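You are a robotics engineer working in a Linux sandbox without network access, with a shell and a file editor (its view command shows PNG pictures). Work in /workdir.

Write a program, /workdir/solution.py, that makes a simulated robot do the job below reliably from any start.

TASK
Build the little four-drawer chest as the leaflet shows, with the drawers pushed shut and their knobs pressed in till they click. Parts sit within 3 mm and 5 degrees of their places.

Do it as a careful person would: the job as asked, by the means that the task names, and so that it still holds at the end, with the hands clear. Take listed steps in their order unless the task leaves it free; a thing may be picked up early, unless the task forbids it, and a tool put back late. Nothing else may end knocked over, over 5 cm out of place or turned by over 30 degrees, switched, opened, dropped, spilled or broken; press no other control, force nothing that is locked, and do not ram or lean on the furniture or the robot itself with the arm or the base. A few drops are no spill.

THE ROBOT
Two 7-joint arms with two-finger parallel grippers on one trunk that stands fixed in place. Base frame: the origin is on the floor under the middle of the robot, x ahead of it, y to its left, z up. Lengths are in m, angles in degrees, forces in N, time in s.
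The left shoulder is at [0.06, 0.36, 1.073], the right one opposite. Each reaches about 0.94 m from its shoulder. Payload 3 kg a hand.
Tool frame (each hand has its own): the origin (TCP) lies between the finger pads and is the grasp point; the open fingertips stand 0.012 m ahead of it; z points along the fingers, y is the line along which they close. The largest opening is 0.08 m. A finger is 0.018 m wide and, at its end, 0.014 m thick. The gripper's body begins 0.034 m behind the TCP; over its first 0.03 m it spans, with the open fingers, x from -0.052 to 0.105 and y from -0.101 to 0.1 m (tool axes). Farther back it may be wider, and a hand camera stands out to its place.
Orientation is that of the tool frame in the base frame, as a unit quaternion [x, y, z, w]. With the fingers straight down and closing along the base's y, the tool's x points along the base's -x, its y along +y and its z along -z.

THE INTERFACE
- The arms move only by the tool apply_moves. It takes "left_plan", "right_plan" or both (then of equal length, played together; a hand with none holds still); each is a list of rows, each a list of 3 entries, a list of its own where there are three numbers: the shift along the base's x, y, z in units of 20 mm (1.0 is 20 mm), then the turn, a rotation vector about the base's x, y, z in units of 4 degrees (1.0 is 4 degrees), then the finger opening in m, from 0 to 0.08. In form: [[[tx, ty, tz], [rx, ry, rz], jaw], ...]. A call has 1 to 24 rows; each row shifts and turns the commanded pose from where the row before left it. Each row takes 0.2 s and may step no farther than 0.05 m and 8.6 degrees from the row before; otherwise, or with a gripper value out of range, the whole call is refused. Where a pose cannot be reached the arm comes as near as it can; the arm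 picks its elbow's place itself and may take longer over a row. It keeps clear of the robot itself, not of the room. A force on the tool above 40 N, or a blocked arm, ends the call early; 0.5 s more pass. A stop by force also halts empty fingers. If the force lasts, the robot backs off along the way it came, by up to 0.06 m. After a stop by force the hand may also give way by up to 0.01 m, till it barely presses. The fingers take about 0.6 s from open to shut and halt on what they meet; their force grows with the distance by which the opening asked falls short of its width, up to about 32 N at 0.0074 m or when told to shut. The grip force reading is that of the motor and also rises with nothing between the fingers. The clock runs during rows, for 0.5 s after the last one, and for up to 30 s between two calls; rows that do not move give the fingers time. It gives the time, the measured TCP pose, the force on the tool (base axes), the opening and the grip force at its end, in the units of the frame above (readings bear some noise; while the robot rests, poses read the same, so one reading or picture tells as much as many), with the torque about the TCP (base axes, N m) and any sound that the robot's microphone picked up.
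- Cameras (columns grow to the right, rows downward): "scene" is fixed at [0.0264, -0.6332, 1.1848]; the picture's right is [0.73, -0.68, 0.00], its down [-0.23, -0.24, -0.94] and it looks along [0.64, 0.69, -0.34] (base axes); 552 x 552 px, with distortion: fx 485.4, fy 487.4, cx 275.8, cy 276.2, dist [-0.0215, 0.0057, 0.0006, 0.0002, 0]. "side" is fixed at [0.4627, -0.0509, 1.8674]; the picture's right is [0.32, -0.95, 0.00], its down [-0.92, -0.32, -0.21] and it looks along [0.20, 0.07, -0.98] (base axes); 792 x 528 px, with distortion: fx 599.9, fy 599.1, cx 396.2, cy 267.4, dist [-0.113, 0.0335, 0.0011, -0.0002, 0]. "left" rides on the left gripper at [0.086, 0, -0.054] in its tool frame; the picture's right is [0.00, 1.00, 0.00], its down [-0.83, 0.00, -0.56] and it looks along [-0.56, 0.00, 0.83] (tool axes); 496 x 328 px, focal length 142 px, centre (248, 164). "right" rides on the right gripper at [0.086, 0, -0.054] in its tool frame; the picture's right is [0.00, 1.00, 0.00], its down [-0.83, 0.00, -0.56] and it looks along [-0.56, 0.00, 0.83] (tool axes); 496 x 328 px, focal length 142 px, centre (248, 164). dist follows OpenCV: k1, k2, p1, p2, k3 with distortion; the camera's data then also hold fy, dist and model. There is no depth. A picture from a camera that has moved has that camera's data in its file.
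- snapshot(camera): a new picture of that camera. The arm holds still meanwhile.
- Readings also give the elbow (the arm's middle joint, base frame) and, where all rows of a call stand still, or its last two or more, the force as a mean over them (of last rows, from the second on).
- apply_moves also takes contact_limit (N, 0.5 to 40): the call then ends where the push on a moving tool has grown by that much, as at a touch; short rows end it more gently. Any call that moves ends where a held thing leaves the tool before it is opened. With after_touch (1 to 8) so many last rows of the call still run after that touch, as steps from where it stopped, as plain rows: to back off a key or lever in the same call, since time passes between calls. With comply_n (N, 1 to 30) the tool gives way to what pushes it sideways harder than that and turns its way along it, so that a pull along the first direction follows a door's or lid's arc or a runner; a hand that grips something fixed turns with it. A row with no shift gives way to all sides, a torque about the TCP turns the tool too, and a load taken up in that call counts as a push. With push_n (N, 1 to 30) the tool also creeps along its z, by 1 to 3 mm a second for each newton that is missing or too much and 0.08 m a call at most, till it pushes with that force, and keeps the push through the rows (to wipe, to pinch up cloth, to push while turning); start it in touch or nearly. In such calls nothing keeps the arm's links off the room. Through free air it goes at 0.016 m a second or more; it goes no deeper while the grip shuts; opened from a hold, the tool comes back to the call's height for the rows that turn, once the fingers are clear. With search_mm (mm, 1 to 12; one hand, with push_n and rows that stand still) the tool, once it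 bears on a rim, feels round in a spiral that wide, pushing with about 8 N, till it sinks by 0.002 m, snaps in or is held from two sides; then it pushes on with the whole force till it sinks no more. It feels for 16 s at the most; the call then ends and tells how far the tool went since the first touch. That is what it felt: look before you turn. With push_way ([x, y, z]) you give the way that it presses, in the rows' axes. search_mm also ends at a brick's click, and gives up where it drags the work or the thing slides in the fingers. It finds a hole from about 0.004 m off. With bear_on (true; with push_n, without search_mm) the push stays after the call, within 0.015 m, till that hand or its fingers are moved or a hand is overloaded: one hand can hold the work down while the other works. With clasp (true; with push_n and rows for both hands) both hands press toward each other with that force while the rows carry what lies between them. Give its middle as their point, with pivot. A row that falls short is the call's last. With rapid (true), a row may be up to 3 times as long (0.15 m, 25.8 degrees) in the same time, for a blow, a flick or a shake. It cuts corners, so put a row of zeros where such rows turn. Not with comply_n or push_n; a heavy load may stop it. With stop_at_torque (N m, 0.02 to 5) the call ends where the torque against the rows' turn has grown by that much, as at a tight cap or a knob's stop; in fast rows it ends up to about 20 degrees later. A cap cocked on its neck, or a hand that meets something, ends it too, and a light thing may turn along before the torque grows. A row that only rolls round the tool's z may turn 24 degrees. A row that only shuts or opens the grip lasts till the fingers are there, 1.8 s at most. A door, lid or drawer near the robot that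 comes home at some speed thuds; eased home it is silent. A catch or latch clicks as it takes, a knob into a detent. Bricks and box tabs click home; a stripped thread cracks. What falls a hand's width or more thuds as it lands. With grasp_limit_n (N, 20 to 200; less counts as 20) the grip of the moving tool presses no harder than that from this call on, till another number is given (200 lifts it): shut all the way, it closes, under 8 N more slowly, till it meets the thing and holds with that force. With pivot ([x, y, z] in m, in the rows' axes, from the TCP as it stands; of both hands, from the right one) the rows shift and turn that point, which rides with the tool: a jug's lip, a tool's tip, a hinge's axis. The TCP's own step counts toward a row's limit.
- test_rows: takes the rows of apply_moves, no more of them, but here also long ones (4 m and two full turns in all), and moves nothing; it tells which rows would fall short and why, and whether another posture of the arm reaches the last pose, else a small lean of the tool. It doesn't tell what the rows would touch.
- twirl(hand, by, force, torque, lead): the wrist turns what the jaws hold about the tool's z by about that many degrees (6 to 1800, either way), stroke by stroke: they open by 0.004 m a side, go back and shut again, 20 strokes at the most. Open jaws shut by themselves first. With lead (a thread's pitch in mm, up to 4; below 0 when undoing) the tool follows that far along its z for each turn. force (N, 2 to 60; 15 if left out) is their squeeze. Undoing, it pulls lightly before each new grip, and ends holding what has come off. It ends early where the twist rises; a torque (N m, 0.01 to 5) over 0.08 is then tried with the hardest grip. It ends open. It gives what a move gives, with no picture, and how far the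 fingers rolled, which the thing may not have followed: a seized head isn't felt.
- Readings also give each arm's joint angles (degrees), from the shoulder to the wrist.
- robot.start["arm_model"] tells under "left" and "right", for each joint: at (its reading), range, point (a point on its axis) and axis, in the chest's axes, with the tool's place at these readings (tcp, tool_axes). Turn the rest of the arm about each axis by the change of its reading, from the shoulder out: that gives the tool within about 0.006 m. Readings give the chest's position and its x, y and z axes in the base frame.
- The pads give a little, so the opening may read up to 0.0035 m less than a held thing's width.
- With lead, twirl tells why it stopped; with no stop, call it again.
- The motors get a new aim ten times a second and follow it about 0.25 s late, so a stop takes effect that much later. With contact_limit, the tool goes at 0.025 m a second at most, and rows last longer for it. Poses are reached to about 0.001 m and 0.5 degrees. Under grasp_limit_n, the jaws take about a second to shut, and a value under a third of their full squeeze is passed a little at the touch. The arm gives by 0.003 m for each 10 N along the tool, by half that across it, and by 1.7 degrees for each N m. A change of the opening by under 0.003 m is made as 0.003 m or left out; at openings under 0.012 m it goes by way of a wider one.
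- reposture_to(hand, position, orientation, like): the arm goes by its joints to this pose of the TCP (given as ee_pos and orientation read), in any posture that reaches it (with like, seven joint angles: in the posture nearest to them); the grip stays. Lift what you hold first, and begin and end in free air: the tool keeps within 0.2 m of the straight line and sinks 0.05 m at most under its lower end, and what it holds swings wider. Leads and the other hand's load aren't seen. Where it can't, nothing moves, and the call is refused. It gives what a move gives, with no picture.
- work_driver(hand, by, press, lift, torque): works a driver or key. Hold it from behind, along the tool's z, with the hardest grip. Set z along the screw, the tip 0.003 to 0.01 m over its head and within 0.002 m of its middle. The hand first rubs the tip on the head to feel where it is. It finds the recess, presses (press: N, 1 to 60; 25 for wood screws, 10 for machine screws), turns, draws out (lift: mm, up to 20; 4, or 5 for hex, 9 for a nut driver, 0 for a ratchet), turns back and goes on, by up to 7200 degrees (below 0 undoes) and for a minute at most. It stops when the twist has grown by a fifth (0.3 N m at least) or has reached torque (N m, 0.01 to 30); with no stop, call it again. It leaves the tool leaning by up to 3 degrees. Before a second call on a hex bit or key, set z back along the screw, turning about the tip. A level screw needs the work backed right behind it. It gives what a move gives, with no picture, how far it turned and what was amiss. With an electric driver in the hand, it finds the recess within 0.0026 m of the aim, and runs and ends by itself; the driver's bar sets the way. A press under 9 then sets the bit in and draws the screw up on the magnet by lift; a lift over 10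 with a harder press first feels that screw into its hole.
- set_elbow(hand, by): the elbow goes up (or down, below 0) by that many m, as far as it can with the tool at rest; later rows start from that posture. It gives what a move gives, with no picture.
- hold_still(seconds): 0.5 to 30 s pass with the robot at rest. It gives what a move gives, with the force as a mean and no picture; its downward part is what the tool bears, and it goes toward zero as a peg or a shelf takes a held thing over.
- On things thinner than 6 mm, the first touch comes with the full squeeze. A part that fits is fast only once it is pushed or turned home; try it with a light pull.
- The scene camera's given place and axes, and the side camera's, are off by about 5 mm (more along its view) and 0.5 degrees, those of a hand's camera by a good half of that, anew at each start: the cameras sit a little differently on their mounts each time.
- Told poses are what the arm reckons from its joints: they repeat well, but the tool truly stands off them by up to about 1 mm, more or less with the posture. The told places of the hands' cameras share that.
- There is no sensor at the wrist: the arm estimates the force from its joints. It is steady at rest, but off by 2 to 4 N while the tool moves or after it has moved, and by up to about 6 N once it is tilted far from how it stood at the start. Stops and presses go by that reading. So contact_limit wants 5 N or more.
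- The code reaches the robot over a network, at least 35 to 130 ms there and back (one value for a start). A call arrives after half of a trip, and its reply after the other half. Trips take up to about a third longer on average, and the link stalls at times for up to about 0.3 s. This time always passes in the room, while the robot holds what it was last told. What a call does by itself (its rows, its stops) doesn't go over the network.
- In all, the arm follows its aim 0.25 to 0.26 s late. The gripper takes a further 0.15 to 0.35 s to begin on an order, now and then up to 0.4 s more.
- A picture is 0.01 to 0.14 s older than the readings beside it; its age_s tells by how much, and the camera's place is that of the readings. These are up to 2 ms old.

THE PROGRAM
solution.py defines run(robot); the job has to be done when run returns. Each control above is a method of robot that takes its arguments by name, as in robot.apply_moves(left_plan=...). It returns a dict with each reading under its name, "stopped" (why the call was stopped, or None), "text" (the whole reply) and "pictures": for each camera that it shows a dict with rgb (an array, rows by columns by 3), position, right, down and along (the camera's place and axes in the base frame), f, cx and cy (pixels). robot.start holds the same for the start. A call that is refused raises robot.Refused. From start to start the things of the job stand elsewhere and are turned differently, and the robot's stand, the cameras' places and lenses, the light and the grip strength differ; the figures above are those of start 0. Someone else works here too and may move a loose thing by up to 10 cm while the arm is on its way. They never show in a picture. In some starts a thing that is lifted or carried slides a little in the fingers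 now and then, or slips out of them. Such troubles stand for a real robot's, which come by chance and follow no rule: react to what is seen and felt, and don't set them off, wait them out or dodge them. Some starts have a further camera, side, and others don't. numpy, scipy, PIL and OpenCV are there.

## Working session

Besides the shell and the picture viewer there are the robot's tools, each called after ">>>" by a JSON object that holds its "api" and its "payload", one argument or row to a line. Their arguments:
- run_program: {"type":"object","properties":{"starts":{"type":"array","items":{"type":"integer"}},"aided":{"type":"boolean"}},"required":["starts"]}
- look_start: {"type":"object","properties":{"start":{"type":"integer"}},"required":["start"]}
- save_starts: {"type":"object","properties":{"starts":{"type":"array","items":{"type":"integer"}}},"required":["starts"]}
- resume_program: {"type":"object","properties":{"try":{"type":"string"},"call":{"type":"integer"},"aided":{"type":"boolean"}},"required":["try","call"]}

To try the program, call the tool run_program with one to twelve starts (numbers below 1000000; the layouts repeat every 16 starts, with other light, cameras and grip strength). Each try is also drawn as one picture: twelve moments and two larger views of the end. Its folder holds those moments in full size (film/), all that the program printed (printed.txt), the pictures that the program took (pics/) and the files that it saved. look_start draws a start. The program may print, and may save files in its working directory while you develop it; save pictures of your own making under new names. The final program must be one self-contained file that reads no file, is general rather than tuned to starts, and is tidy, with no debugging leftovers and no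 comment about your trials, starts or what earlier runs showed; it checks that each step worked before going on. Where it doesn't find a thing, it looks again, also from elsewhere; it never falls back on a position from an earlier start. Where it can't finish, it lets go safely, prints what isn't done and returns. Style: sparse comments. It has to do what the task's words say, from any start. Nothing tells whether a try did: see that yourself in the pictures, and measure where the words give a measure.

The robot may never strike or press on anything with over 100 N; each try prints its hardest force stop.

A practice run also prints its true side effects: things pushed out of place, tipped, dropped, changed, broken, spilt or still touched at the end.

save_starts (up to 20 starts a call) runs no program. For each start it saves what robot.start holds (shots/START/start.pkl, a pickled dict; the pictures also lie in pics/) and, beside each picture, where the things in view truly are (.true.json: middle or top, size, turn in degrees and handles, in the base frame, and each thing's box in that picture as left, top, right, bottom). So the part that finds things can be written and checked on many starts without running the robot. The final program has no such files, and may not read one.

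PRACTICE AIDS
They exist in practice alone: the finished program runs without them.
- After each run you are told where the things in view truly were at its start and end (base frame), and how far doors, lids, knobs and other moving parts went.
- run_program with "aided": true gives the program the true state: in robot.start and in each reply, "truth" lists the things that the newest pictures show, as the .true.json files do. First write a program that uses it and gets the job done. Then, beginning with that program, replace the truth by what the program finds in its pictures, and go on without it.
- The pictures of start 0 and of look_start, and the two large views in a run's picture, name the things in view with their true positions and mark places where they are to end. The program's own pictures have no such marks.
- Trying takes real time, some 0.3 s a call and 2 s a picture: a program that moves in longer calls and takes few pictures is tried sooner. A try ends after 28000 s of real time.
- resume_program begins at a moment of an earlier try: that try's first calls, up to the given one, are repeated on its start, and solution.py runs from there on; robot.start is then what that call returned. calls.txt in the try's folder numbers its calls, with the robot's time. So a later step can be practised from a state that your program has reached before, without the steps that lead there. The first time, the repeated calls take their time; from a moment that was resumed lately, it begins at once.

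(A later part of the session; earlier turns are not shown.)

```bash
cd /workdir && cat src/k_job.py
```

```text
# ---------------------------------------------------------------- the job

DRAWER_WAY = [mm(0, -128, 6), mm(0, -106, 0.75), mm(0, -40, 0.75)]
KNOB_WAY = [KNOB_SEAT @ mm(0, -45, 0), KNOB_SEAT]
HOLD_SPOTS = [(x, 42, 132) for x in (0, -30, 30)] + [(x, y, 132) for y in (42, 28, 14) for x in (-71, 71)]
DRAWER_PUSH = tool_at((0, -0.0615, 0.026), 90, FRONT_TILT, True)


def either_way(seat):
    return [seat, seat @ turn("z", 180)]


# Leaning fingertips set into a slot of the plinth, by which it can be slid and turned.
WEDGES = [Grip(on_tips(mm(x, y, 22) @ turn("z", heading) @ tool_at((-0.0045, 0, -0.004), 0, 22, flip)), jaw, 0)
          for x, y, jaw in [(0, -3.5, 0.055)] + [(x, y, jaw) for y, jaw in ((3, 0.06), (-18, 0.03), (24, 0.03))
                                                 for x in (-PITCH, PITCH)]
          for flip in (False, True) for heading in (0, 180)]
# A finger's corner hooked into an end of the middle slot: it reaches farther, but only draws the plinth along.
HOOKS = [Grip(on_tips(mm(0, y, 19) @ turn("z", heading) @ mm(5, -3.75 * side, 0) @ turn("x", 18 * side)
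                      @ tool_at((0, 0, 0), 0, tilt, flip), 0.07), 0.07, 0)
         for y, heading in ((-50.25, 90), (43.25, -90)) for tilt, flip in ((28, False), (36, True)) for side in (1, -1)]


class Job(Handler):
    def __init__(self, robot):
        super().__init__(robot)
        self.station = None

    # ---- where the chest is built

    def front_poses(self, chest):
        """Where the tool has to be for the drawers and knobs of a chest with this pose."""
        return [chest @ seat @ X @ grip.pose for seat in DRAWER_SEATS
                for way, grip in ((DRAWER_WAY, DRAWER_GRIPS[0]), (KNOB_WAY, KNOB_GRIPS[0])) for X in way]

    def holds(self, arm, chest):
        """Options for bearing on the top with shut fingers, out of the way of the hand that works at the front."""
        things = [hand_at(T, 0.06) for T in self.front_poses(chest)[8:]]
        carcass = Thing("chest", self.world.carcass, chest)
        tilts, headings, rolls = range(0, 76, 15), range(0, 360, 30), (0, 180, 90, 270)
        for tilt, spot, heading, roll in itertools.product(tilts, HOLD_SPOTS, headings, rolls):
            T = on_tips(chest @ mm(*spot) @ tool_at((0, 0, 0), heading, tilt) @ turn("z", roll))
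            poses = [raised(T, 0.05), T]
            if (in_range(arm, poses) and clear(poses[::-1], 0, things, 0.012)
                    and clear([raised(T, 0.004)], 0, [carcass])):
                yield arm, poses, None

    def worth(self, chest):
        """In how many ways, up to five, the chest could be held there; 0 if it could not be built there."""
        world, back = self.world, self.world.panels[3]
        arm, front = self.nearest_arms(world.board.pose)[0], self.front_poses(chest)
        fixed = [world.bench, world.rack, world.board]
        if any(touch(PLINTH, raised(chest, 0.008), t.shape, t.pose, 0.006) for t in fixed):
            return 0
        if not (clear(front, 0.06, fixed + world.knobs + world.drawers, 0.002) and self.postures(arm, front)):
            return 0
        backs = ([back.pose @ grip.pose, raised(chest @ S @ grip.pose, 0.12), chest @ S @ grip.pose]
                 for grip in BACK_GRIPS for S in either_way(back.seat))
        if not any(self.postures(hand, poses) for poses in backs for hand in self.arms):
            return 0
        holds = (1 for _, poses, _ in self.holds(arm.other, chest) if self.postures(arm.other, poses))
        return sum(itertools.islice(holds, 5))

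    def choose_station(self):
        best = 0
        for yaw, x, aside in itertools.product((0, 20, -20, 50, -50), (0.135, 0.115, 0.1, 0.085), (0.025, 0.012, 0)):
            y, to_rack = self.world.gap_middle(x)
            station = self.world.bench.pose @ flat(x, y + to_rack * aside, 0, yaw) @ FACING
            if best < 5 and (worth := self.worth(station)) > best:
                best, self.station = worth, station
        if not best:
            raise Trouble("no place to build the chest at")

    # ---- step 1: the plinth

    def plinth_path(self):
        world, start = self.world, self.world.chest.pose
        things = world.obstacles(world.chest, world.bench, world.leaflet, *world.dowels)
        spots = [move(world.bench.pose, (x, world.gap_middle(x)[0] + dy, 0))
                 for x in (0.16, 0.135, 0.19, 0.11, 0.22) for dy in (0, 0.008, -0.008)]
        ways = [[]] + [[frame(p, start[:3, :3]), frame(p, self.station[:3, :3])] for p in spots]
        for margin, way in itertools.product((0.012, 0.005, 0.001), ways):
            path = sampled([start, *way, self.station], 0.01, 5)
            midway = [T for T in path
                      if all(np.dot(apart(T, end), (1, 0.002)) > 2 * margin for end in (start, self.station))]
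            if not any(touch(PLINTH, T, t.shape, t.pose, margin) for T in midway for t in things):
                return path
        raise Trouble("no room to slide the plinth")

    def clear_dowels(self, path):
        """Stands dowels aside that are in the plinth's way or would be shut in; returns one that stays in its way."""
        world = self.world
        for dowel in world.dowels:
            others, walls = world.obstacles(world.chest, *world.panels), Thing("chest", world.walls, self.station)
            takes = ([backed(T, 0.06), T, raised(T, 0.11)] for T in (dowel.pose @ grip.pose for grip in DOWEL_GRIPS))
            in_way = any(touch(PLINTH, T, DOWEL, dowel.pose, 0.01) for T in path)
            if in_way or not any(clear(poses, 0.024, others) and clear(sampled(poses, 0.02, 9), 0.024, [walls], 0.005)
                                 and any(self.postures(arm, poses) for arm in self.arms) for poses in takes):
                if not self.relocate(dowel, world.free_places(dowel, [dowel.pose], path[::2])) and in_way:
                    return dowel

    def path_away(self, dowel):
        """A short slide of the plinth that gives the fingers room at a dowel."""
        start, things = self.world.chest.pose, self.world.obstacles(self.world.chest, self.world.bench)
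        ends = [shifted(start, move(turn("z", heading), (0.03, 0, 0))) for heading in range(0, 360, 30)]
        for end in sorted(ends, key=lambda T: -PLINTH.distance(move(inv(T), dowel.pose[:3, 3]))):
            path = sampled([start, end], 0.005, 5)
            if not any(touch(PLINTH, T, t.shape, t.pose, MM) for T in path[1:] for t in things):
                return path
        raise Trouble("a dowel is in the plinth's way")

    def strokes(self, path):
        """Options for sliding the plinth along the path, or along as much of it as may be."""
        legs = [(WEDGES, path[:max(2, int(share * len(path)))]) for share in (1, 0.7, 0.45, 0.25)]
        for length in (0.075, 0.035):
            leg = [frame(T[:3, 3], path[0][:3, :3]) for T in path if apart(path[0], T)[0] < length]
            way = unit(move(inv(path[0]), leg[-1][:3, 3]))
            legs.append(([hook for hook in HOOKS if np.sign(hook.pose[1, 3]) * way[1] > 0.6], leg))
        for wedge, leg in ((wedge, leg) for wedges, leg in legs for wedge in wedges):
            poses = [T @ wedge.pose for T in leg]
            before, after = [raised(poses[0], 0.06), raised(poses[0], 0.03)], [poses[-1], raised(poses[-1], 0.04)]
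            for arm in self.nearest_arms(poses[0], poses[-1]):
                things = self.obstacles(arm, self.world.chest)
                if in_range(arm, poses) and clear(before + poses[::2] + after, wedge.jaw, things, 0.004):
                    yield arm, before[1:] + poses[:-1:max(4, len(poses) // 10)] + after, (wedge, leg)

    def bring_plinth(self):
        chest = self.world.chest
        for _ in range(10):
            off, angle = apart(chest.pose, self.station)
            if off < 0.006 and angle < 3:
                self.station = chest.pose
                self.clear_dowels([chest.pose])
                return
            path = self.plinth_path()
            if dowel := self.clear_dowels(path):
                path = self.path_away(dowel)
            option = self.choose(self.strokes(path))
            if not option:
                raise Trouble("no way to slide the plinth")
            arm, _, (wedge, leg) = option
            arm.jaw = wedge.jaw
            self.travel(arm, raised(chest.pose @ wedge.pose, 0.06))
            for height in (0.02, 0.008):
                view = arm.look()
                self.sight(view, chest)
                if self.world.slot_contrast([view]) < -0.05:
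                    chest.pose = chest.pose @ turn("z", 180)
                if np.any(np.greater(apart(chest.pose, path[0]), (0.008, 6))):
                    raise Trouble("the plinth is not as it was")
                arm.go(raised(chest.pose @ wedge.pose, height), pace=0.02)
            arm.feel(-UP * 0.012)
            if arm.pose[2, 3] > (chest.pose @ wedge.pose)[2, 3] + 0.006:
                raise Trouble("the fingertips missed the plinth's slot", chest)
            arm.press(-UP, 8, 3)
            poses = [T @ wedge.pose for T in sampled([chest.pose] + leg[1:], 0.005, 3)]
            steps = [between(A, B) * [1, 1, 0, 0, 0, 1] for A, B in zip(poses, poses[1:])]
            arm.play(steps, push_n=8, push_way=[0, 0, -1])
            slid = arm.pose @ inv(wedge.pose)
            chest.pose = flat(*slid[:2, 3], self.world.level, yaw_of(slid))
            arm.shift(UP * 0.05)
            self.sight(arm.look(), chest)
        raise Trouble("the plinth does not get to its place")

    # ---- steps 2 to 6: the carcass

    def fit_from_above(self, part, choices, depth, insert, lean=np.eye(4)):
        """Fits the part by the first of the choices (grip, seat) that the arms can manage."""
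        chest = self.world.chest
        ways = [(grip, [raised(S, depth + 0.018), raised(S @ lean, 0.004), S]) for grip, S in choices]
        taken = self.fetch(option for grip, way in ways for option in self.carries([part], [grip], chest, way))
        if not taken and not upright(part.pose):
            taken = self.hand_over(part, ways)
        if not taken:
            raise Trouble(f"no way to fit the {part.name}", part)
        arm, way = taken
        self.lower(arm, way[-1], depth, insert)

    def fit_panel(self, panel):
        seat = self.world.chest.pose @ panel.seat
        side = np.sign(move(inv(seat), self.nearest_arms(panel.pose, seat)[0].chain.shoulder)[0])
        corner = np.array([side * 6 * MM, panel.shape.low[1], 0])
        self.fit_from_above(panel, itertools.product(PANEL_GRIPS + END_GRIPS, [panel.seat]), 0.008,
                            functools.partial(self.into_slot, corner=corner), lean=leaning(corner, 5, 1.5))

    def fit_back(self, back):
        self.fit_from_above(back, itertools.product(BACK_GRIPS, either_way(back.seat)), 0.096, self.into_grooves)

    def fetch_dowel(self, seat):
        """The camera had best look along the panel: then a dowel that misses its hole cannot pass beside it."""
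        world = self.world
        loose = [dowel for dowel in world.dowels if not dowel.fitted]
        ways = [(grip, [raised(S, 0.032), raised(S, 0.009)]) for heading in (90, 60, 120, 30, 150, 0)
                for grip in DOWEL_GRIPS for S in either_way(seat @ turn("z", heading - yaw_of(grip.pose)))]
        for _ in range(3):
            taken = self.fetch(option for grip, way in ways for option in self.carries(loose, [grip], world.chest, way))
            if taken:
                return taken
            if not any(self.relocate(dowel, world.free_places(dowel, [dowel.pose])) for dowel in loose):
                break
        raise Trouble("no way to take a dowel", min(loose, key=lambda dowel: dowel.match))

    def fit_dowel(self, seat):
        chest, hole = self.world.chest, Part("hole", DOWEL_HOLE, seat)
        arm, (above, _) = self.fetch_dowel(seat)
        turned = frame(R=above[:3, :3])
        self.travel(arm, self.tool_for(arm, chest.pose @ above))
        for _ in range(3):
            self.align(arm, hole, raised(turned, 0.024))
            if self.into_hole(arm, hole.pose @ turned, 0.014):
                return self.leave_seated(arm, seat, hole.pose, True)
            arm.shift(UP * 0.024, 0.006)
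        raise Trouble("the dowel does not go into its hole", chest)

    def fit_top(self):
        top = self.world.top
        self.fit_from_above(top, itertools.product(TOP_GRIPS, either_way(top.seat)), 0.016, self.onto_dowels)

    # ---- steps 7 and 8: drawers and knobs

    def steady_chest(self):
        if self.steadying:
            return self.renew_hold()
        chest = self.world.chest
        option = self.choose(self.holds(self.nearest_arms(self.world.board.pose)[1], chest.pose))
        if not option:
            raise Trouble("no way to hold the chest")
        arm, (above, T), _ = option
        arm.jaw = 0
        self.travel(arm, above)
        if self.sight(arm.look(), chest, enough=0.35) > 0.008:
            raise Trouble("the chest has been moved")
        arm.go(raised(T, 0.008), pace=0.02)
        arm.feel(-UP * 0.014)
        arm.press(-UP, 26, bear_on=True)
        self.steadying = arm

    def renew_hold(self):
        """An overload of either arm ends the push."""
        if self.steadying.force[2] < 12:
            self.steadying.press(-UP, 26, bear_on=True)

    def fetch_from_board(self, parts, grips, ref, way):
        """Picks up a drawer or knob for the front. One that is out of the wrist's reach is first set down nearer."""
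        loose, homes = [part for part in parts if not part.fitted], [part.holder.pose @ part.home for part in parts]

        def handy(part, place):
            here, part.pose = part.pose, place
            good = (apart(here, place)[0] > 0.005 and self.world.vacant(part, raised(place, 2 * MM), 0)
                    and any(self.postures(arm, poses) for arm, poses, _ in self.carries([part], grips, ref, way)))
            part.pose = here
            return good

        for _ in range(3):
            self.steady_chest()
            taken = self.fetch(self.carries(loose, grips, ref, way))
            if taken:
                return taken[0]
            self.leave_chest()
            if not any(self.relocate(part, (T for T in homes if handy(part, T))) for part in loose):
                break
        raise Trouble(f"no way to take a {parts[0].name}", min(loose, key=lambda part: part.match))

    def fit_drawer(self, seat):
        world, chest = self.world, self.world.chest
        arm = self.fetch_from_board(world.drawers, DRAWER_GRIPS, chest, [seat @ X for X in DRAWER_WAY])
        drawer = arm.held
        self.travel(arm, self.tool_for(arm, chest.pose @ seat @ DRAWER_WAY[0]))
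        for _ in range(4):
            self.renew_hold()
            self.align(arm, chest, seat @ DRAWER_WAY[1], seat @ DRAWER_WAY[0])
            inward, goal = chest.pose[:3, 1], chest.pose @ seat @ mm(0, 0, 0.75)
            if self.enter(arm, goal, inward, 0.093, 0.007):
                arm.feel(inward * (self.short(arm, goal, inward) - 0.04), 10)
            if self.short(arm, goal, inward) < 0.046:
                self.release(arm, -inward * 0.035)
                return world.attach(drawer, seat)
            arm.shift(inward * (self.short(arm, goal, inward) - 0.112), 0.006)
        raise Trouble("the drawer does not go into its opening")

    def shut(self, seat):
        """Pushes a drawer home with the shut fingertips."""
        self.steady_chest()
        arm, chest = self.steadying.other, self.world.chest
        inward, home = chest.pose[:3, 1], chest.pose @ seat @ DRAWER_PUSH
        arm.grip(0)
        if not self.choose([(arm, [shifted(home, -inward * 0.055), shifted(home, -inward * 0.003)], None)]):
            raise Trouble("no way to shut the drawer")
        self.travel(arm, shifted(home, -inward * 0.055))
        for limit in (7, 14, 22):
            arm.feel(inward * (between(arm.pose, home)[:3] @ inward + 0.004), limit)
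            stop = arm.pose
            if between(stop, home)[:3] @ inward < 1.5 * MM:
                break
        arm.shift(-inward * 0.05)
        self.sight(arm.look(), chest, 0.4)
        if between(stop, chest.pose @ seat @ DRAWER_PUSH)[:3] @ inward > 5 * MM:
            raise Trouble("the drawer is not shut")

    def fit_knob(self, drawer):
        chest = self.world.chest
        arm = self.fetch_from_board(self.world.knobs, KNOB_GRIPS, drawer, KNOB_WAY)
        knob, clicks = arm.held, arm.clicks
        self.travel(arm, self.tool_for(arm, drawer.pose @ KNOB_WAY[0]))
        for higher in (0, 3.5):  # no picture shows if it has slid down in the fingers
            self.renew_hold()
            self.align(arm, drawer, KNOB_SEAT @ mm(0, -38, higher))
            inward, goal = chest.pose[:3, 1], drawer.pose @ KNOB_SEAT @ mm(0, 0, higher)
            if not self.advance(arm, shifted(goal, -inward * 0.01)):
                self.advance(arm, shifted(goal, inward * 0.004))
            if arm.clicks == clicks and self.short(arm, goal, inward) > 2.6 * MM:
                arm.press(inward, 9, 2, search_mm=4)
            for force in (12, 17, 23):
                if arm.clicks == clicks and self.short(arm, goal, inward) < 3.5 * MM:
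                    arm.press(inward, force, 6)
            if arm.clicks > clicks:
                self.release(arm, -inward * 0.045)
                return self.world.attach(knob, drawer.seat @ KNOB_SEAT)
            arm.shift(inward * (self.short(arm, goal, inward) - 0.05), 0.008)
        raise Trouble("the knob does not click in")

    # ---- the whole

    def attempt(self, step, *arguments):
        """Does a step, and again after a trouble, unless its part has been fitted by then."""
        lost, troubles, fitted = [], [], self.world.fitted
        while True:
            try:
                self.recover(lost, len(troubles) > 1)
                if fitted == self.world.fitted:
                    step(*arguments)
                return
            except Trouble as trouble:
                print("trouble:", trouble)
                troubles.append(str(trouble))
                if len(troubles) > 9 or troubles.count(troubles[-1]) > 3:
                    raise
                if trouble.missing and trouble.missing not in lost:
                    lost.append(trouble.missing)

    def recover(self, lost, afresh):
        for arm in self.arms:
            self.let_go(arm)
        if lost or afresh:
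            self.leave_chest()
        while lost:
            self.search(lost[-1])
            lost.pop()

    def build(self):
        world = self.world
        self.attempt(self.find_bench)
        self.attempt(self.survey)
        self.choose_station()
        self.attempt(self.bring_plinth)
        for panel in world.panels:
            self.attempt(self.fit_back if panel.shape is BACK else self.fit_panel, panel)
        for seat in DOWEL_SEATS:
            self.attempt(self.fit_dowel, seat)
        self.attempt(self.fit_top)
        for seat in DRAWER_SEATS:
            self.attempt(self.fit_drawer, seat)
            self.attempt(self.shut, seat)
        for drawer in sorted(world.drawers, key=lambda drawer: drawer.seat[2, 3]):
            self.attempt(self.fit_knob, drawer)

    def withdraw(self):
        """Lets go of everything and takes the hands clear."""
        for step, arm in itertools.product((self.let_go, self.retire), self.arms):
            try:
                self.leave_chest()
                step(arm)
            except Trouble as trouble:
                print("trouble:", trouble)


def run(robot):
    job = Job(robot)
    try:
        job.build()
    except Trouble as trouble:
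        print("Not finished:", trouble, "- not fitted:", ", ".join(p.name for p in job.world.parts[1:] if not p.fitted))
    job.withdraw()
```

```bash
cd /workdir && cat src/g_world.py src/i_seer.py
```

```text
# ---------------------------------------------------------------- the bench and what is on it

FACING = turn("z", -90)
GOOD = 0.45
DOWEL_SEATS = [mm(x, 0, 104) for x in (-PITCH, PITCH)]
DRAWER_SEATS = [mm(x, -3.5, z) for z in (22, 73) for x in (-PITCH / 2, PITCH / 2)]
KNOB_SEAT = mm(0, -52, 22)


class Part(Thing):
    """A part of the chest; seat is its pose on the plinth, home its pose on the rack or board that holds it."""

    def __init__(self, name, shape, seat=None, holder=None, home=None):
        super().__init__(name, shape)
        self.seat, self.holder, self.home = seat, holder, home
        self.fitted, self.origin, self.gripped, self.colours = False, None, None, None


class World:
    def __init__(self):
        self.bench, self.leaflet = Thing("bench", BENCH), Thing("leaflet", BENCH)
        self.rack, self.board = rack, board = Thing("rack", RACK), Thing("board", BOARD)
        self.chest = Part("plinth", PLINTH, np.eye(4))
        self.panels = [Part("left side panel", LEFT_SIDE, mm(-PITCH, 3, 14), rack, mm(-99, -82, 9)),
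                       Part("right side panel", RIGHT_SIDE, mm(PITCH, 3, 14), rack, mm(31, -82, 9)),
                       Part("middle panel", MIDDLE, mm(0, -3.5, 14), rack, mm(-34, -85, 9)),
                       Part("back panel", BACK, mm(0, 47.3, 22), rack, mm(106, -70, 9) @ turn("z", 90))]
        self.dowels = [Part("dowel", DOWEL) for _ in DOWEL_SEATS]
        self.top = Part("top", TOP, mm(0, 0, 118))
        self.drawers = [Part("drawer", DRAWER, None, board, mm(x, 47, 9)) for x in COLUMNS]
        self.knobs = [Part("knob", KNOB, None, board, mm(x - 0.6, -79, 18)) for x in COLUMNS]
        self.parts = [self.chest, *self.panels, *self.dowels, self.top, *self.drawers, *self.knobs]
        self.walls = joined([(PLINTH, np.eye(4))] + [(part.shape, part.seat) for part in self.panels])
        self.carcass = joined([(self.walls, np.eye(4)), (TOP, self.top.seat)])

    @property
    def level(self):
        return self.bench.pose[2, 3]

    @property
    def scene(self):
        """Everything with a known pose that can hide something."""
        return [t for t in [self.rack, self.board] + self.parts if t.pose is not None]

    @property
    def fitted(self):
        return [part for part in self.parts if part.fitted]

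    def obstacles(self, *but):
        things = self.scene + [self.bench, self.leaflet]
        return [t for t in things if t.pose is not None and not t.hand and t not in but]

    def ground(self, points):
        """The height of the flat surface under the points."""
        over = [(np.abs(move(inv(t.pose), points)) < t.shape.high)[..., :2].all(-1) for t in (self.rack, self.board)]
        return self.level + 9 * MM * np.any(over, 0)

    def stood(self, pose, shape):
        """The pose raised or lowered till the shape rests on the surface under its middle."""
        return raised(pose, self.ground(move(pose, shape.middle)) - move(pose, shape.points)[:, 2].min())

    def vacant(self, part, pose, margin=-2.5 * MM):
        core = move(pose, 0.75 * part.shape.points + 0.25 * part.shape.middle)
        return not any(touch(part.shape, pose, t.shape, t.pose, margin)
                       or t in self.parts and t.shape.distance(move(inv(t.pose), core)).min() == 0
                       for t in self.obstacles(part, self.leaflet, *self.fitted * (part is self.chest)))

    def gap_middle(self, x):
        """The bench's y halfway between rack and board at its x, and the side that the rack is on."""
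        back, sides = inv(self.bench.pose), []
        for plate in (self.rack, self.board):
            points = move(back @ plate.pose, plate.shape.points)
            points = points[np.abs(points[:, 0] - x) < 0.08]
            sides.append(points[np.abs(points[:, 1]).argmin(), 1])
        return np.mean(sides), np.sign(sides[0] - sides[1])

    def free_places(self, part, rests, plinths=()):
        """Places on level ground where the part, turned like one of the rests, stands well apart. The nearest first."""
        points = np.vstack([move(t.pose, t.shape.points) for t in self.obstacles(part, self.bench, self.leaflet)])
        points = np.vstack([points[points[:, 2] > self.level + 0.012]] + [move(T, PLINTH.points) for T in plinths])
        tree, shape, places = cKDTree(points[:, :2]), part.shape, []
        spots = np.mgrid[0.035:0.2 + 0.1 * (not plinths):0.012, -0.4:0.4:0.012, 0:1].reshape(3, -1).T
        spots = move(self.bench.pose, spots[np.abs(spots[:, 1] - self.gap_middle(0.14)[0]) > 0.145 * bool(plinths)])
        spots = spots[tree.query(spots[:, :2])[0] > 0.034]
        for p, rest in itertools.product(spots[np.argsort(np.linalg.norm(spots - part.pose[:3, 3], axis=1))], rests):
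            T = self.stood(frame(p, rest[:3, :3]) @ frame(-shape.middle), shape)
            plan = move(T, shape.points[::9])
            margin = np.vstack([plan + (a, b, 0) for a in (-0.008, 0.008) for b in (-0.008, 0.008)])
            if (all(np.any(np.greater(apart(T, other), (shape.radius / 2 + 0.017, 1))) for other in places)
                    and tree.query(plan[:, :2])[0].min() > 0.028 and np.ptp(self.ground(margin)) == 0
                    and move(inv(self.bench.pose), plan)[:, 0].min() > 0 and self.vacant(part, raised(T, 0.002), 0)
                    and not any(touch(PLINTH, P, shape, T) for P in plinths)):
                places.append(T)
                yield T
                if len(places) == 8 * len(rests):
                    return

    def attach(self, part, seat):
        """Notes the part as fitted. Those of the carcass become one shape with the plinth."""
        part.seat, part.fitted, part.hand = seat, True, None
        if part.holder is not self.board:
            part.pose = None
            built = [(p.shape, p.seat) for p in self.fitted if p.holder is not self.board]
            self.chest.shape = joined([(PLINTH, np.eye(4))] + built)
        self.follow_chest()

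    def follow_chest(self):
        for part in self.drawers + self.knobs:
            if part.fitted:
                part.pose = self.chest.pose @ part.seat

    def chart(self, views, scene=(), cell=2 * MM):
        return Chart(views, self.bench.pose, (-0.04, 0.42, -0.56, 0.56), cell, scene)

    def best_views(self, views, thing):
        points, others = move(thing.pose, thing.shape.points[::7]), [t for t in self.scene if t is not thing]
        return sorted(views, key=lambda v: -v.sees(points, others).sum() / apart(v.camera, thing.pose)[0] ** 2)[:4]

    def choose(self, views, thing, poses, spread=ON_BENCH, enough=GOOD):
        """Gives the thing the best matching of the poses, or none."""
        outcomes = [(0.0, None)]
        for thing.pose in poses:
            fit(self.best_views(views, thing), {thing: spread}, self.scene)
            outcomes.append((thing.match * thing.count / (thing.count + 15), thing.pose))
        thing.match, thing.pose = max(outcomes, key=lambda o: o[0])
        if thing.match < enough:
            thing.pose = None
        return thing.pose is not None

    def find_fixtures(self, views):
        """Finds rack and board, each as one shape with the parts that it holds."""
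        chart, found = self.chart(views), []
        for plate in (self.rack, self.board):
            stored = [(part.shape, part.home) for part in self.parts if part.holder is plate]
            loaded = Thing(plate.name, joined([(plate.shape, np.eye(4))] + stored, 3))
            places = chart.scan(loaded.shape, np.eye(4), np.arange(-115, -64, 1.5), np.arange(-16, 9, 4) * MM, 2)
            self.choose(views, loaded, [T for _, T in places], sigmas(20, 20, 5, 0, 0, 10), 0.3)
            found.append(loaded)
        if all(loaded.pose is not None for loaded in found):
            self.rack.pose, self.board.pose = (loaded.pose for loaded in found)
            self.set_level((self.rack.pose[2, 3] + self.board.pose[2, 3]) / 2)
            return True

    def set_level(self, z):
        self.bench.pose = at_height(self.bench.pose, z)
        for thing in self.scene:
            thing.pose = self.stood(thing.pose, thing.shape) if thing in self.parts else at_height(thing.pose, z)

    def find_leaflet(self, views):
        """The leaflet as steps that lean back from its white foot."""
        chart = Chart(views, self.bench.pose, (0.28, 0.46, -0.56, 0.56), 4 * MM, self.scene)
        light = chart.blend(0, lambda picture: picture.min(2, keepdims=True), 0.1)[..., 0]
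        white = ndimage.binary_opening(light > 0.75 * np.percentile(light, 96), iterations=2)
        cells = chart.corner + np.argwhere(white & (white.sum(1, keepdims=True) > 25)) * chart.cell
        if len(cells):
            front, y = cells[:, 0].min(), np.median(cells[:, 1])
            boxes = [(front + 0.3 * z, 0.6, y - 0.33, y + 0.33, z, z + 0.03) for z in np.arange(0, 0.3, 0.03)]
            self.leaflet.shape, self.leaflet.pose = Shape(np.array(boxes) / MM, step=12), self.bench.pose

    def find_by_edges(self, views, part):
        places = self.chart(views).scan(part.shape, np.eye(4), np.arange(0, 360, 3), (0, 0.009), 12)
        poses = [T for _, T in sorted(places, key=lambda place: -place[0])
                 if abs(self.ground(T[:3, 3]) - T[2, 3]) < 2 * MM and self.vacant(part, T, -5 * MM)]
        poses = [T @ turn("z", a) for T in poses[:3] for a in (0, 180)]
        poses += [T for T in [part.origin] if T is not None and self.vacant(part, T)]
        poses = [T for T in poses if part.pose is None or T[:3, 0] @ part.pose[:3, 0] > 0]
        if self.choose(views, part, poses) and part.shape is PLINTH and self.slot_contrast(views) < 0:
            self.choose(views, part, [part.pose @ turn("z", 180)])
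        return part.pose is not None

    def find_fallen(self, views, part, last):
        """A dropped part may lie in any way: it is sought by its colour, then fitted by its edges."""
        others, shape = self.obstacles(part, self.leaflet), part.shape
        chart = self.chart([tinted(view, part.colours, others, self.level + 0.024) for view in views], others, 4 * MM)
        free = (T for T in tumbles(chart, shape, last)
                if all(t.shape.holds(move(inv(t.pose) @ T, shape.core)).mean() < 0.2 for t in others))
        poses, outcomes = list(itertools.islice(free, 6)), [(0.0, 0.0, None)]
        for size, kept in ((6, 3), (8, 2), (4, 1), (2, 1)):
            fits = []
            for part.pose in [X for T in poses for X in shape.alike(T) if apart(last, X)[1] < 135]:
                spread = hinged(sigmas(*[size] * 6), frame(-part.pose[:3, :3] @ shape.middle))
                match = locate(self.best_views(views, part), part, spread, self.scene, 2)
                fits.append((match * part.count ** 0.2 * (1 - apart(last, part.pose)[1] / 800), match, part.pose))
            outcomes += fits
            poses = [T for *_, T in sorted(fits, key=lambda o: -o[0])[:kept]]
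        _, part.match, part.pose = max(outcomes, key=lambda o: o[0])
        return part.match > 0.55

    def slot_contrast(self, views):
        """The plinth's slots are darker than its face, so this is below 0 if it is taken the wrong way round."""
        spots = np.array([(x + dx, y + dy, 22) for x, y in ((0, -46.7), (-PITCH, 53.2), (PITCH, 53.2))
                          for dx in (-3, 0, 3) for dy in (-1, 0, 1)]) * MM
        slots, faces = (move(self.chest.pose, spots * (a, a, 1)) for a in (1, -1))
        total = count = 0
        for view in views:
            dark, light = (np.log(view.sample(view.project(p)[None]).mean(2)[0].clip(0) + 5) for p in (slots, faces))
            weight = view.sees(slots + MM * UP, self.scene) * view.sees(faces + MM * UP, self.scene)
            weight = weight / apart(view.camera, self.chest.pose)[0] ** 4
            total, count = total + weight @ (light - dark), count + weight.sum()
        return total / (count + 1e-6)

    def find_dowel(self, views, dowel):
        """Dowels are too thin for a scan of edges: it takes pale spots with a bright top, and fits the edges there."""
        others = [part for part in self.obstacles(dowel) if part in self.parts]
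        chart, outcomes = self.chart(views, others), [(0.075, None)]
        for lift in (0, 0.009):
            body = np.minimum(*(chart.blend(lift + z, paleness) for z in (0.018, 0.028)))
            score = cv2.GaussianBlur(np.sqrt(body * chart.blend(lift + 0.03, glint)), (0, 0), 1)
            score -= np.maximum(*(cv2.morphologyEx(score, cv2.MORPH_OPEN, np.ones(n)) for n in ((1, 13), (13, 1))))
            score -= 2 * ndimage.median_filter(score, 15)
            for cell in peaks(score, 7, 20):
                dowel.pose = frame(chart.points(cell, lift)[0])
                room = min(part.shape.distance(move(inv(part.pose) @ dowel.pose, DOWEL.middle / 2)) for part in others)
                grounds = self.ground(move(dowel.pose, DOWEL.points[::6]))
                if score[tuple(cell)] > 0.09 and room > 5 * MM and np.abs(grounds - dowel.pose[2, 3]).min() < 2 * MM:
                    locate(self.best_views(views, dowel), dowel, sigmas(6, 6, 0, 0, 0, 0), self.scene)
                    worth = score[tuple(cell)] * dowel.match * dowel.count / (dowel.count + 15)
                    if self.vacant(dowel, raised(dowel.pose, 4 * MM), -1.5 * MM):
                        outcomes.append((worth, dowel.pose))
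        dowel.match, dowel.pose = max(outcomes, key=lambda o: o[0])
        return dowel.pose is not None

    def find_knob(self, views, knob):
        """Knobs shine too much for a scan of edges: it matches their plan with what has the colour of brass."""
        chart = self.chart(views, [part for part in self.obstacles(knob) if part in self.parts])
        outcomes, yaws = [(0.1, None)], np.arange(0, 360, 7.5)
        grid = np.mgrid[-22:22.1:0.5, -22:22.1:0.5, 0:1].reshape(3, -1).T * MM
        for lift in (0, 0.009):
            brass, scores = chart.blend(lift + 0.009, brassiness)[..., 0], []
            for yaw in yaws:
                spots = move(turn("z", -yaw), grid)[:, None]
                plan = ((spots > KNOB.solids[..., 0]) & (spots < KNOB.solids[..., 1])).all(2).any(1).reshape(89, 89)
                plan = cv2.GaussianBlur(plan.astype(np.float32), (0, 0), 2)[::4, ::4]
                rim = cv2.dilate(plan, np.ones((7, 7))) - plan
                scores.append(cv2.filter2D(brass, -1, plan / plan.sum() - rim / rim.sum()))
            best = np.max(scores, 0)
            for i, j in peaks(best, 9, 12):
                yaw = yaws[np.argmax([score[i, j] for score in scores])]
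                pose = chart.place((i, j), lift + 0.009, yaw)
                if abs(self.ground(pose[:3, 3]) - self.level - lift) < 2 * MM and self.vacant(knob, pose):
                    outcomes.append((best[i, j], pose))
        knob.match, knob.pose = max(outcomes, key=lambda o: o[0])
        return knob.pose is not None

    def find(self, views, part):
        last = part.pose
        {DOWEL: self.find_dowel, KNOB: self.find_knob}.get(part.shape, self.find_by_edges)(views, part)
        standing = part.match, part.pose
        if part.origin is not None and part.colours is not None and part.match < 0.75:
            if not self.find_fallen(views, part, last) or part.match < standing[0] + 0.08:
                part.match, part.pose = standing
        return part.pose is not None

    def take_stock(self, views, eyes):
        """Finds the parts, then refines them together with the cameras. Returns those not found."""
        stored = [part for part in self.parts if part.holder]
        for part in stored:
            part.pose = part.holder.pose @ part.home
        for part in (self.chest, self.top):
            self.find_by_edges(views, part)
        for lift in (2, 2, 0):
            free = {thing: sigmas(2, 2, lift, 0, 0, 1) for thing in self.scene}
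            fit(views, free | {eye: sigmas(1, 1, 1, 0.3, 0.3, 0.3) for eye in eyes}, reaches=(2, 1.2))
            sunk = [p.pose[2, 3] - self.stood(p.pose, p.shape)[2, 3] for p in self.scene if p in self.parts]
            self.set_level((self.rack.pose[2, 3] + self.board.pose[2, 3]) / 2 + np.median(sunk))
        for part in self.panels + self.drawers + [self.top] * (self.top.pose is not None):
            part.colours = palette(views, part, self.obstacles(part))
        for dowel in self.dowels:
            self.find_dowel(views, dowel)
        self.find_leaflet(views)
        return [part for part in self.parts if part.pose is None]


# ---------------------------------------------------------------- looking

# Places of the hand over the bench: x, y, z, heading, tilt.
SURVEY = [(0.14, 0.27, 0.21, 0, 0), (0.17, 0.20, 0.21, -70, 0), (0.17, 0.30, 0.21, 70, 0), (0.22, 0.25, 0.21, 0, 20),
          (0.13, 0.03, 0.21, 0, 0), (0.20, 0.00, 0.19, -50, 15), (0.20, -0.02, 0.19, 50, 15),
          (0.17, -0.20, 0.17, 0, 0), (0.20, -0.19, 0.17, 70, 0), (0.23, -0.30, 0.17, 0, 15),
          (0.20, -0.34, 0.17, -70, 0)]
STANDING = sigmas(1.5, 1.5, 0.5, 0, 0, 1.5)


class Seer(Mover):
    def __init__(self, robot):
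        super().__init__(robot)
        pictures = robot.start["pictures"]
        self.first_views = [View(pictures[arm.hand], arm.eye, arm.width, arm.other.pose) for arm in self.arms]

    def views_from(self, places):
        views = []
        for x, y, z, heading, tilt in places:
            poses = [self.world.bench.pose @ tool_at((x, y, z + dz), heading, tilt) for dz in (0, 0.05, 0.1)]
            option = self.choose((arm, [T], None) for T in poses for arm in self.nearest_arms(T)
                                 if arm is not self.steadying and not arm.held
                                 and clear([T], OPEN, self.obstacles(arm), 0.015))
            if option:
                arm, (T,), _ = option
                self.try_travel(arm, T, OPEN)
                views.append(arm.look())
        return views

    def calibrate(self, views):
        for arm in self.arms:
            calibrate_on_fingers(arm.eye, self.first_views + views)

    def find_bench(self):
        views, level = list(self.first_views), min(arm.chain.shoulder[2] for arm in self.arms) - 0.29
        self.calibrate([])
        for bearing in (0, -45, 45):
            mat = find_mat(views, level)
            self.world.bench.pose = turn("z", bearing) @ frame((0.5, 0, level)) if mat is None else mat
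            views += self.views_from([(0, -0.1, 0.25, 0, 0), (0.13, 0.1, 0.25, 0, 0)])
            mat = find_mat(views, level)
            if mat is not None:
                self.world.bench.pose = find_mat(views, bench_height(views, mat))
                return
        raise Trouble("the work mat was not found")

    def survey(self):
        world, views = self.world, []
        for offset in ((0, 0, 0, 0, 0), (-0.04, 0.05, 0.02, 0, 0), (0, -0.06, 0, -20, 0)):
            views += self.views_from(np.add(SURVEY, offset))
            self.calibrate(views)
            if world.find_fixtures(views):
                break
        else:
            raise Trouble("rack and board were not found")
        for part in world.take_stock(views, [arm.eye for arm in self.arms]):
            self.search(part)

    def views_round(self, part, headings):
        x, y, _ = move(inv(self.world.bench.pose) @ part.pose, part.shape.middle)
        return self.views_from([(np.clip(x, 0.05, 0.22), y, 0.16, heading, 10) for heading in headings])

    def search(self, part):
        """Looks for a part round the place where it was last known, then all over the bench."""
        last = part.pose
        views = [] if last is None else self.views_round(part, (-60, 0, 60))
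        for places in ([], SURVEY, np.add(SURVEY, (-0.03, 0.06, -0.04, 20, 0)))[not views:]:
            views += self.views_from(places)
            found = self.world.find(views, part)
            if found and not upright(part.pose):
                views += self.views_round(part, (80, 25, -25, -80))
                part.pose = last
                found = self.world.find(views, part)
            if found:
                return self.world.follow_chest()
            part.pose = last
        raise Trouble(f"the {part.name} was not found")

    def sight(self, view, thing, enough=GOOD, earlier=()):
        """Refines the pose of a thing that stands on something; returns by how much it was off."""
        before, spin = thing.pose, 0 if thing.shape in (DOWEL, KNOB) else 0.03 / thing.shape.radius
        sizes = [7] if thing.shape is DOWEL else [7, 25]
        spreads = [sigmas(size, size, 0, 0, 0, min(size * spin, 17)) for size in sizes]
        if refine([view, *earlier], thing, STANDING, spreads, self.world.scene) < enough:
            thing.pose = before
            raise Trouble(f"the {thing.name} is not where it was", thing)
        if thing.shape is DOWEL:
            thing.pose = before
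        self.world.follow_chest()
        return np.linalg.norm(thing.pose[:3, 3] - before[:3, 3])

    def side_views(self, arm, part):
        """A view of the part under the hand with the wrist rolled aside, if there is room for that."""
        here, things, middle = arm.aim, self.obstacles(arm), move(part.pose, [part.shape.middle])
        for height, angle in itertools.product((0, 0.03), (80, -80, 45, -45)):
            way = [raised(here, height), raised(here, height) @ turn("z", angle)]
            camera = move(way[1], arm.eye.pose[:3, 3])
            hidden = any(t.shape.hides(move(inv(t.pose), camera), move(inv(t.pose), middle))[0]
                         for t in things if t is not part)
            if not hidden and clear(sampled(way, 0.015, 9), arm.jaw, things, 0.005) and arm.can_follow(*way):
                arm.go(*way)
                view = arm.look()
                arm.go(way[0], here)
                return [view]
        return []

    def sight_dowel(self, arm, dowel, here):
        """One view hardly tells how far away a dowel stands: the hand comes down to here for more."""
        views, before = [arm.look()], dowel.pose
        arm.go(here, pace=0.02)
        views += [arm.look(), *self.side_views(arm, dowel)]
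        if refine(views, dowel, sigmas(2, 2, 2, 0, 0, 0), [sigmas(5, 5, 2, 0, 0, 0)], self.world.scene) < GOOD:
            dowel.pose = before
            raise Trouble("the dowel is not where it was", dowel)
        dowel.pose = frame((*dowel.pose[:2, 3], before[2, 3]), before[:3, :3])

    def back_has_shifted(self, arm):
        """Its own hand sees the held back edge on; the other hand's camera tells if it has slid or swung."""
        arm.other.grip(0)
        back, view, scene = arm.held, arm.other.look(), self.world.scene + [hand_at(arm.pose, arm.width)]
        view.crowd, view.eye = 0, copy.copy(view.eye)
        fit([view], {view.eye: sigmas(2, 2, 2, 0, 0, 0), self.world.chest: sigmas(0, 0, 0, 0, 0, 0)}, scene)
        near, free, wide = (hinged(sigmas(s, 0, s, 0, a, 0), back.gripped) for s, a in ((1.2, 0.8), (3, 2), (10, 12)))
        unmoved = best_fit([view], back, [back.gripped], near, scene)
        match = best_fit([view], back, guesses([view], back, wide, scene, 4, 8000), free, scene)
        off, angle = apart(back.pose @ frame(BACK.middle), back.gripped @ frame(BACK.middle))
        moved = match > max(unmoved + 0.1, 0.55) and (off > 3 * MM or angle > 4)
        back.pose = back.gripped = back.pose if moved else back.gripped
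        return moved

    def sight_held(self, view, part):
        """Measures how the part lies between the fingers, where it may have slid or swung."""
        near = hinged(sigmas(1.2, 0.3, 1.2, 0.3, 0.8, 0.3), part.gripped)
        wide = [hinged(sigmas(x, 0, z, 0, swing, 0), part.gripped) for x, z, swing in ((2, 2, 7), (9, 9, 2))]
        if part.shape is DOWEL:  # dowel and knob are too small for the picture to tell how far away they are
            near, wide = sigmas(0.3, 0.7, 0.2, 0, 0, 0), []
        elif part.shape is KNOB:
            near, *wide = (sigmas(x, y, 0, 0, 0, 0, part.pose[:3, :3]) for x, y in ((0.3, 1), (0, 6)))
        part.pose = part.gripped
        if refine([view], part, near, wide * (part.shape is not BACK), self.world.scene) < 0.4:
            part.pose = part.gripped
        elif apart(part.pose, part.gripped)[0] > 2.5 * MM:
            part.gripped = part.pose
```

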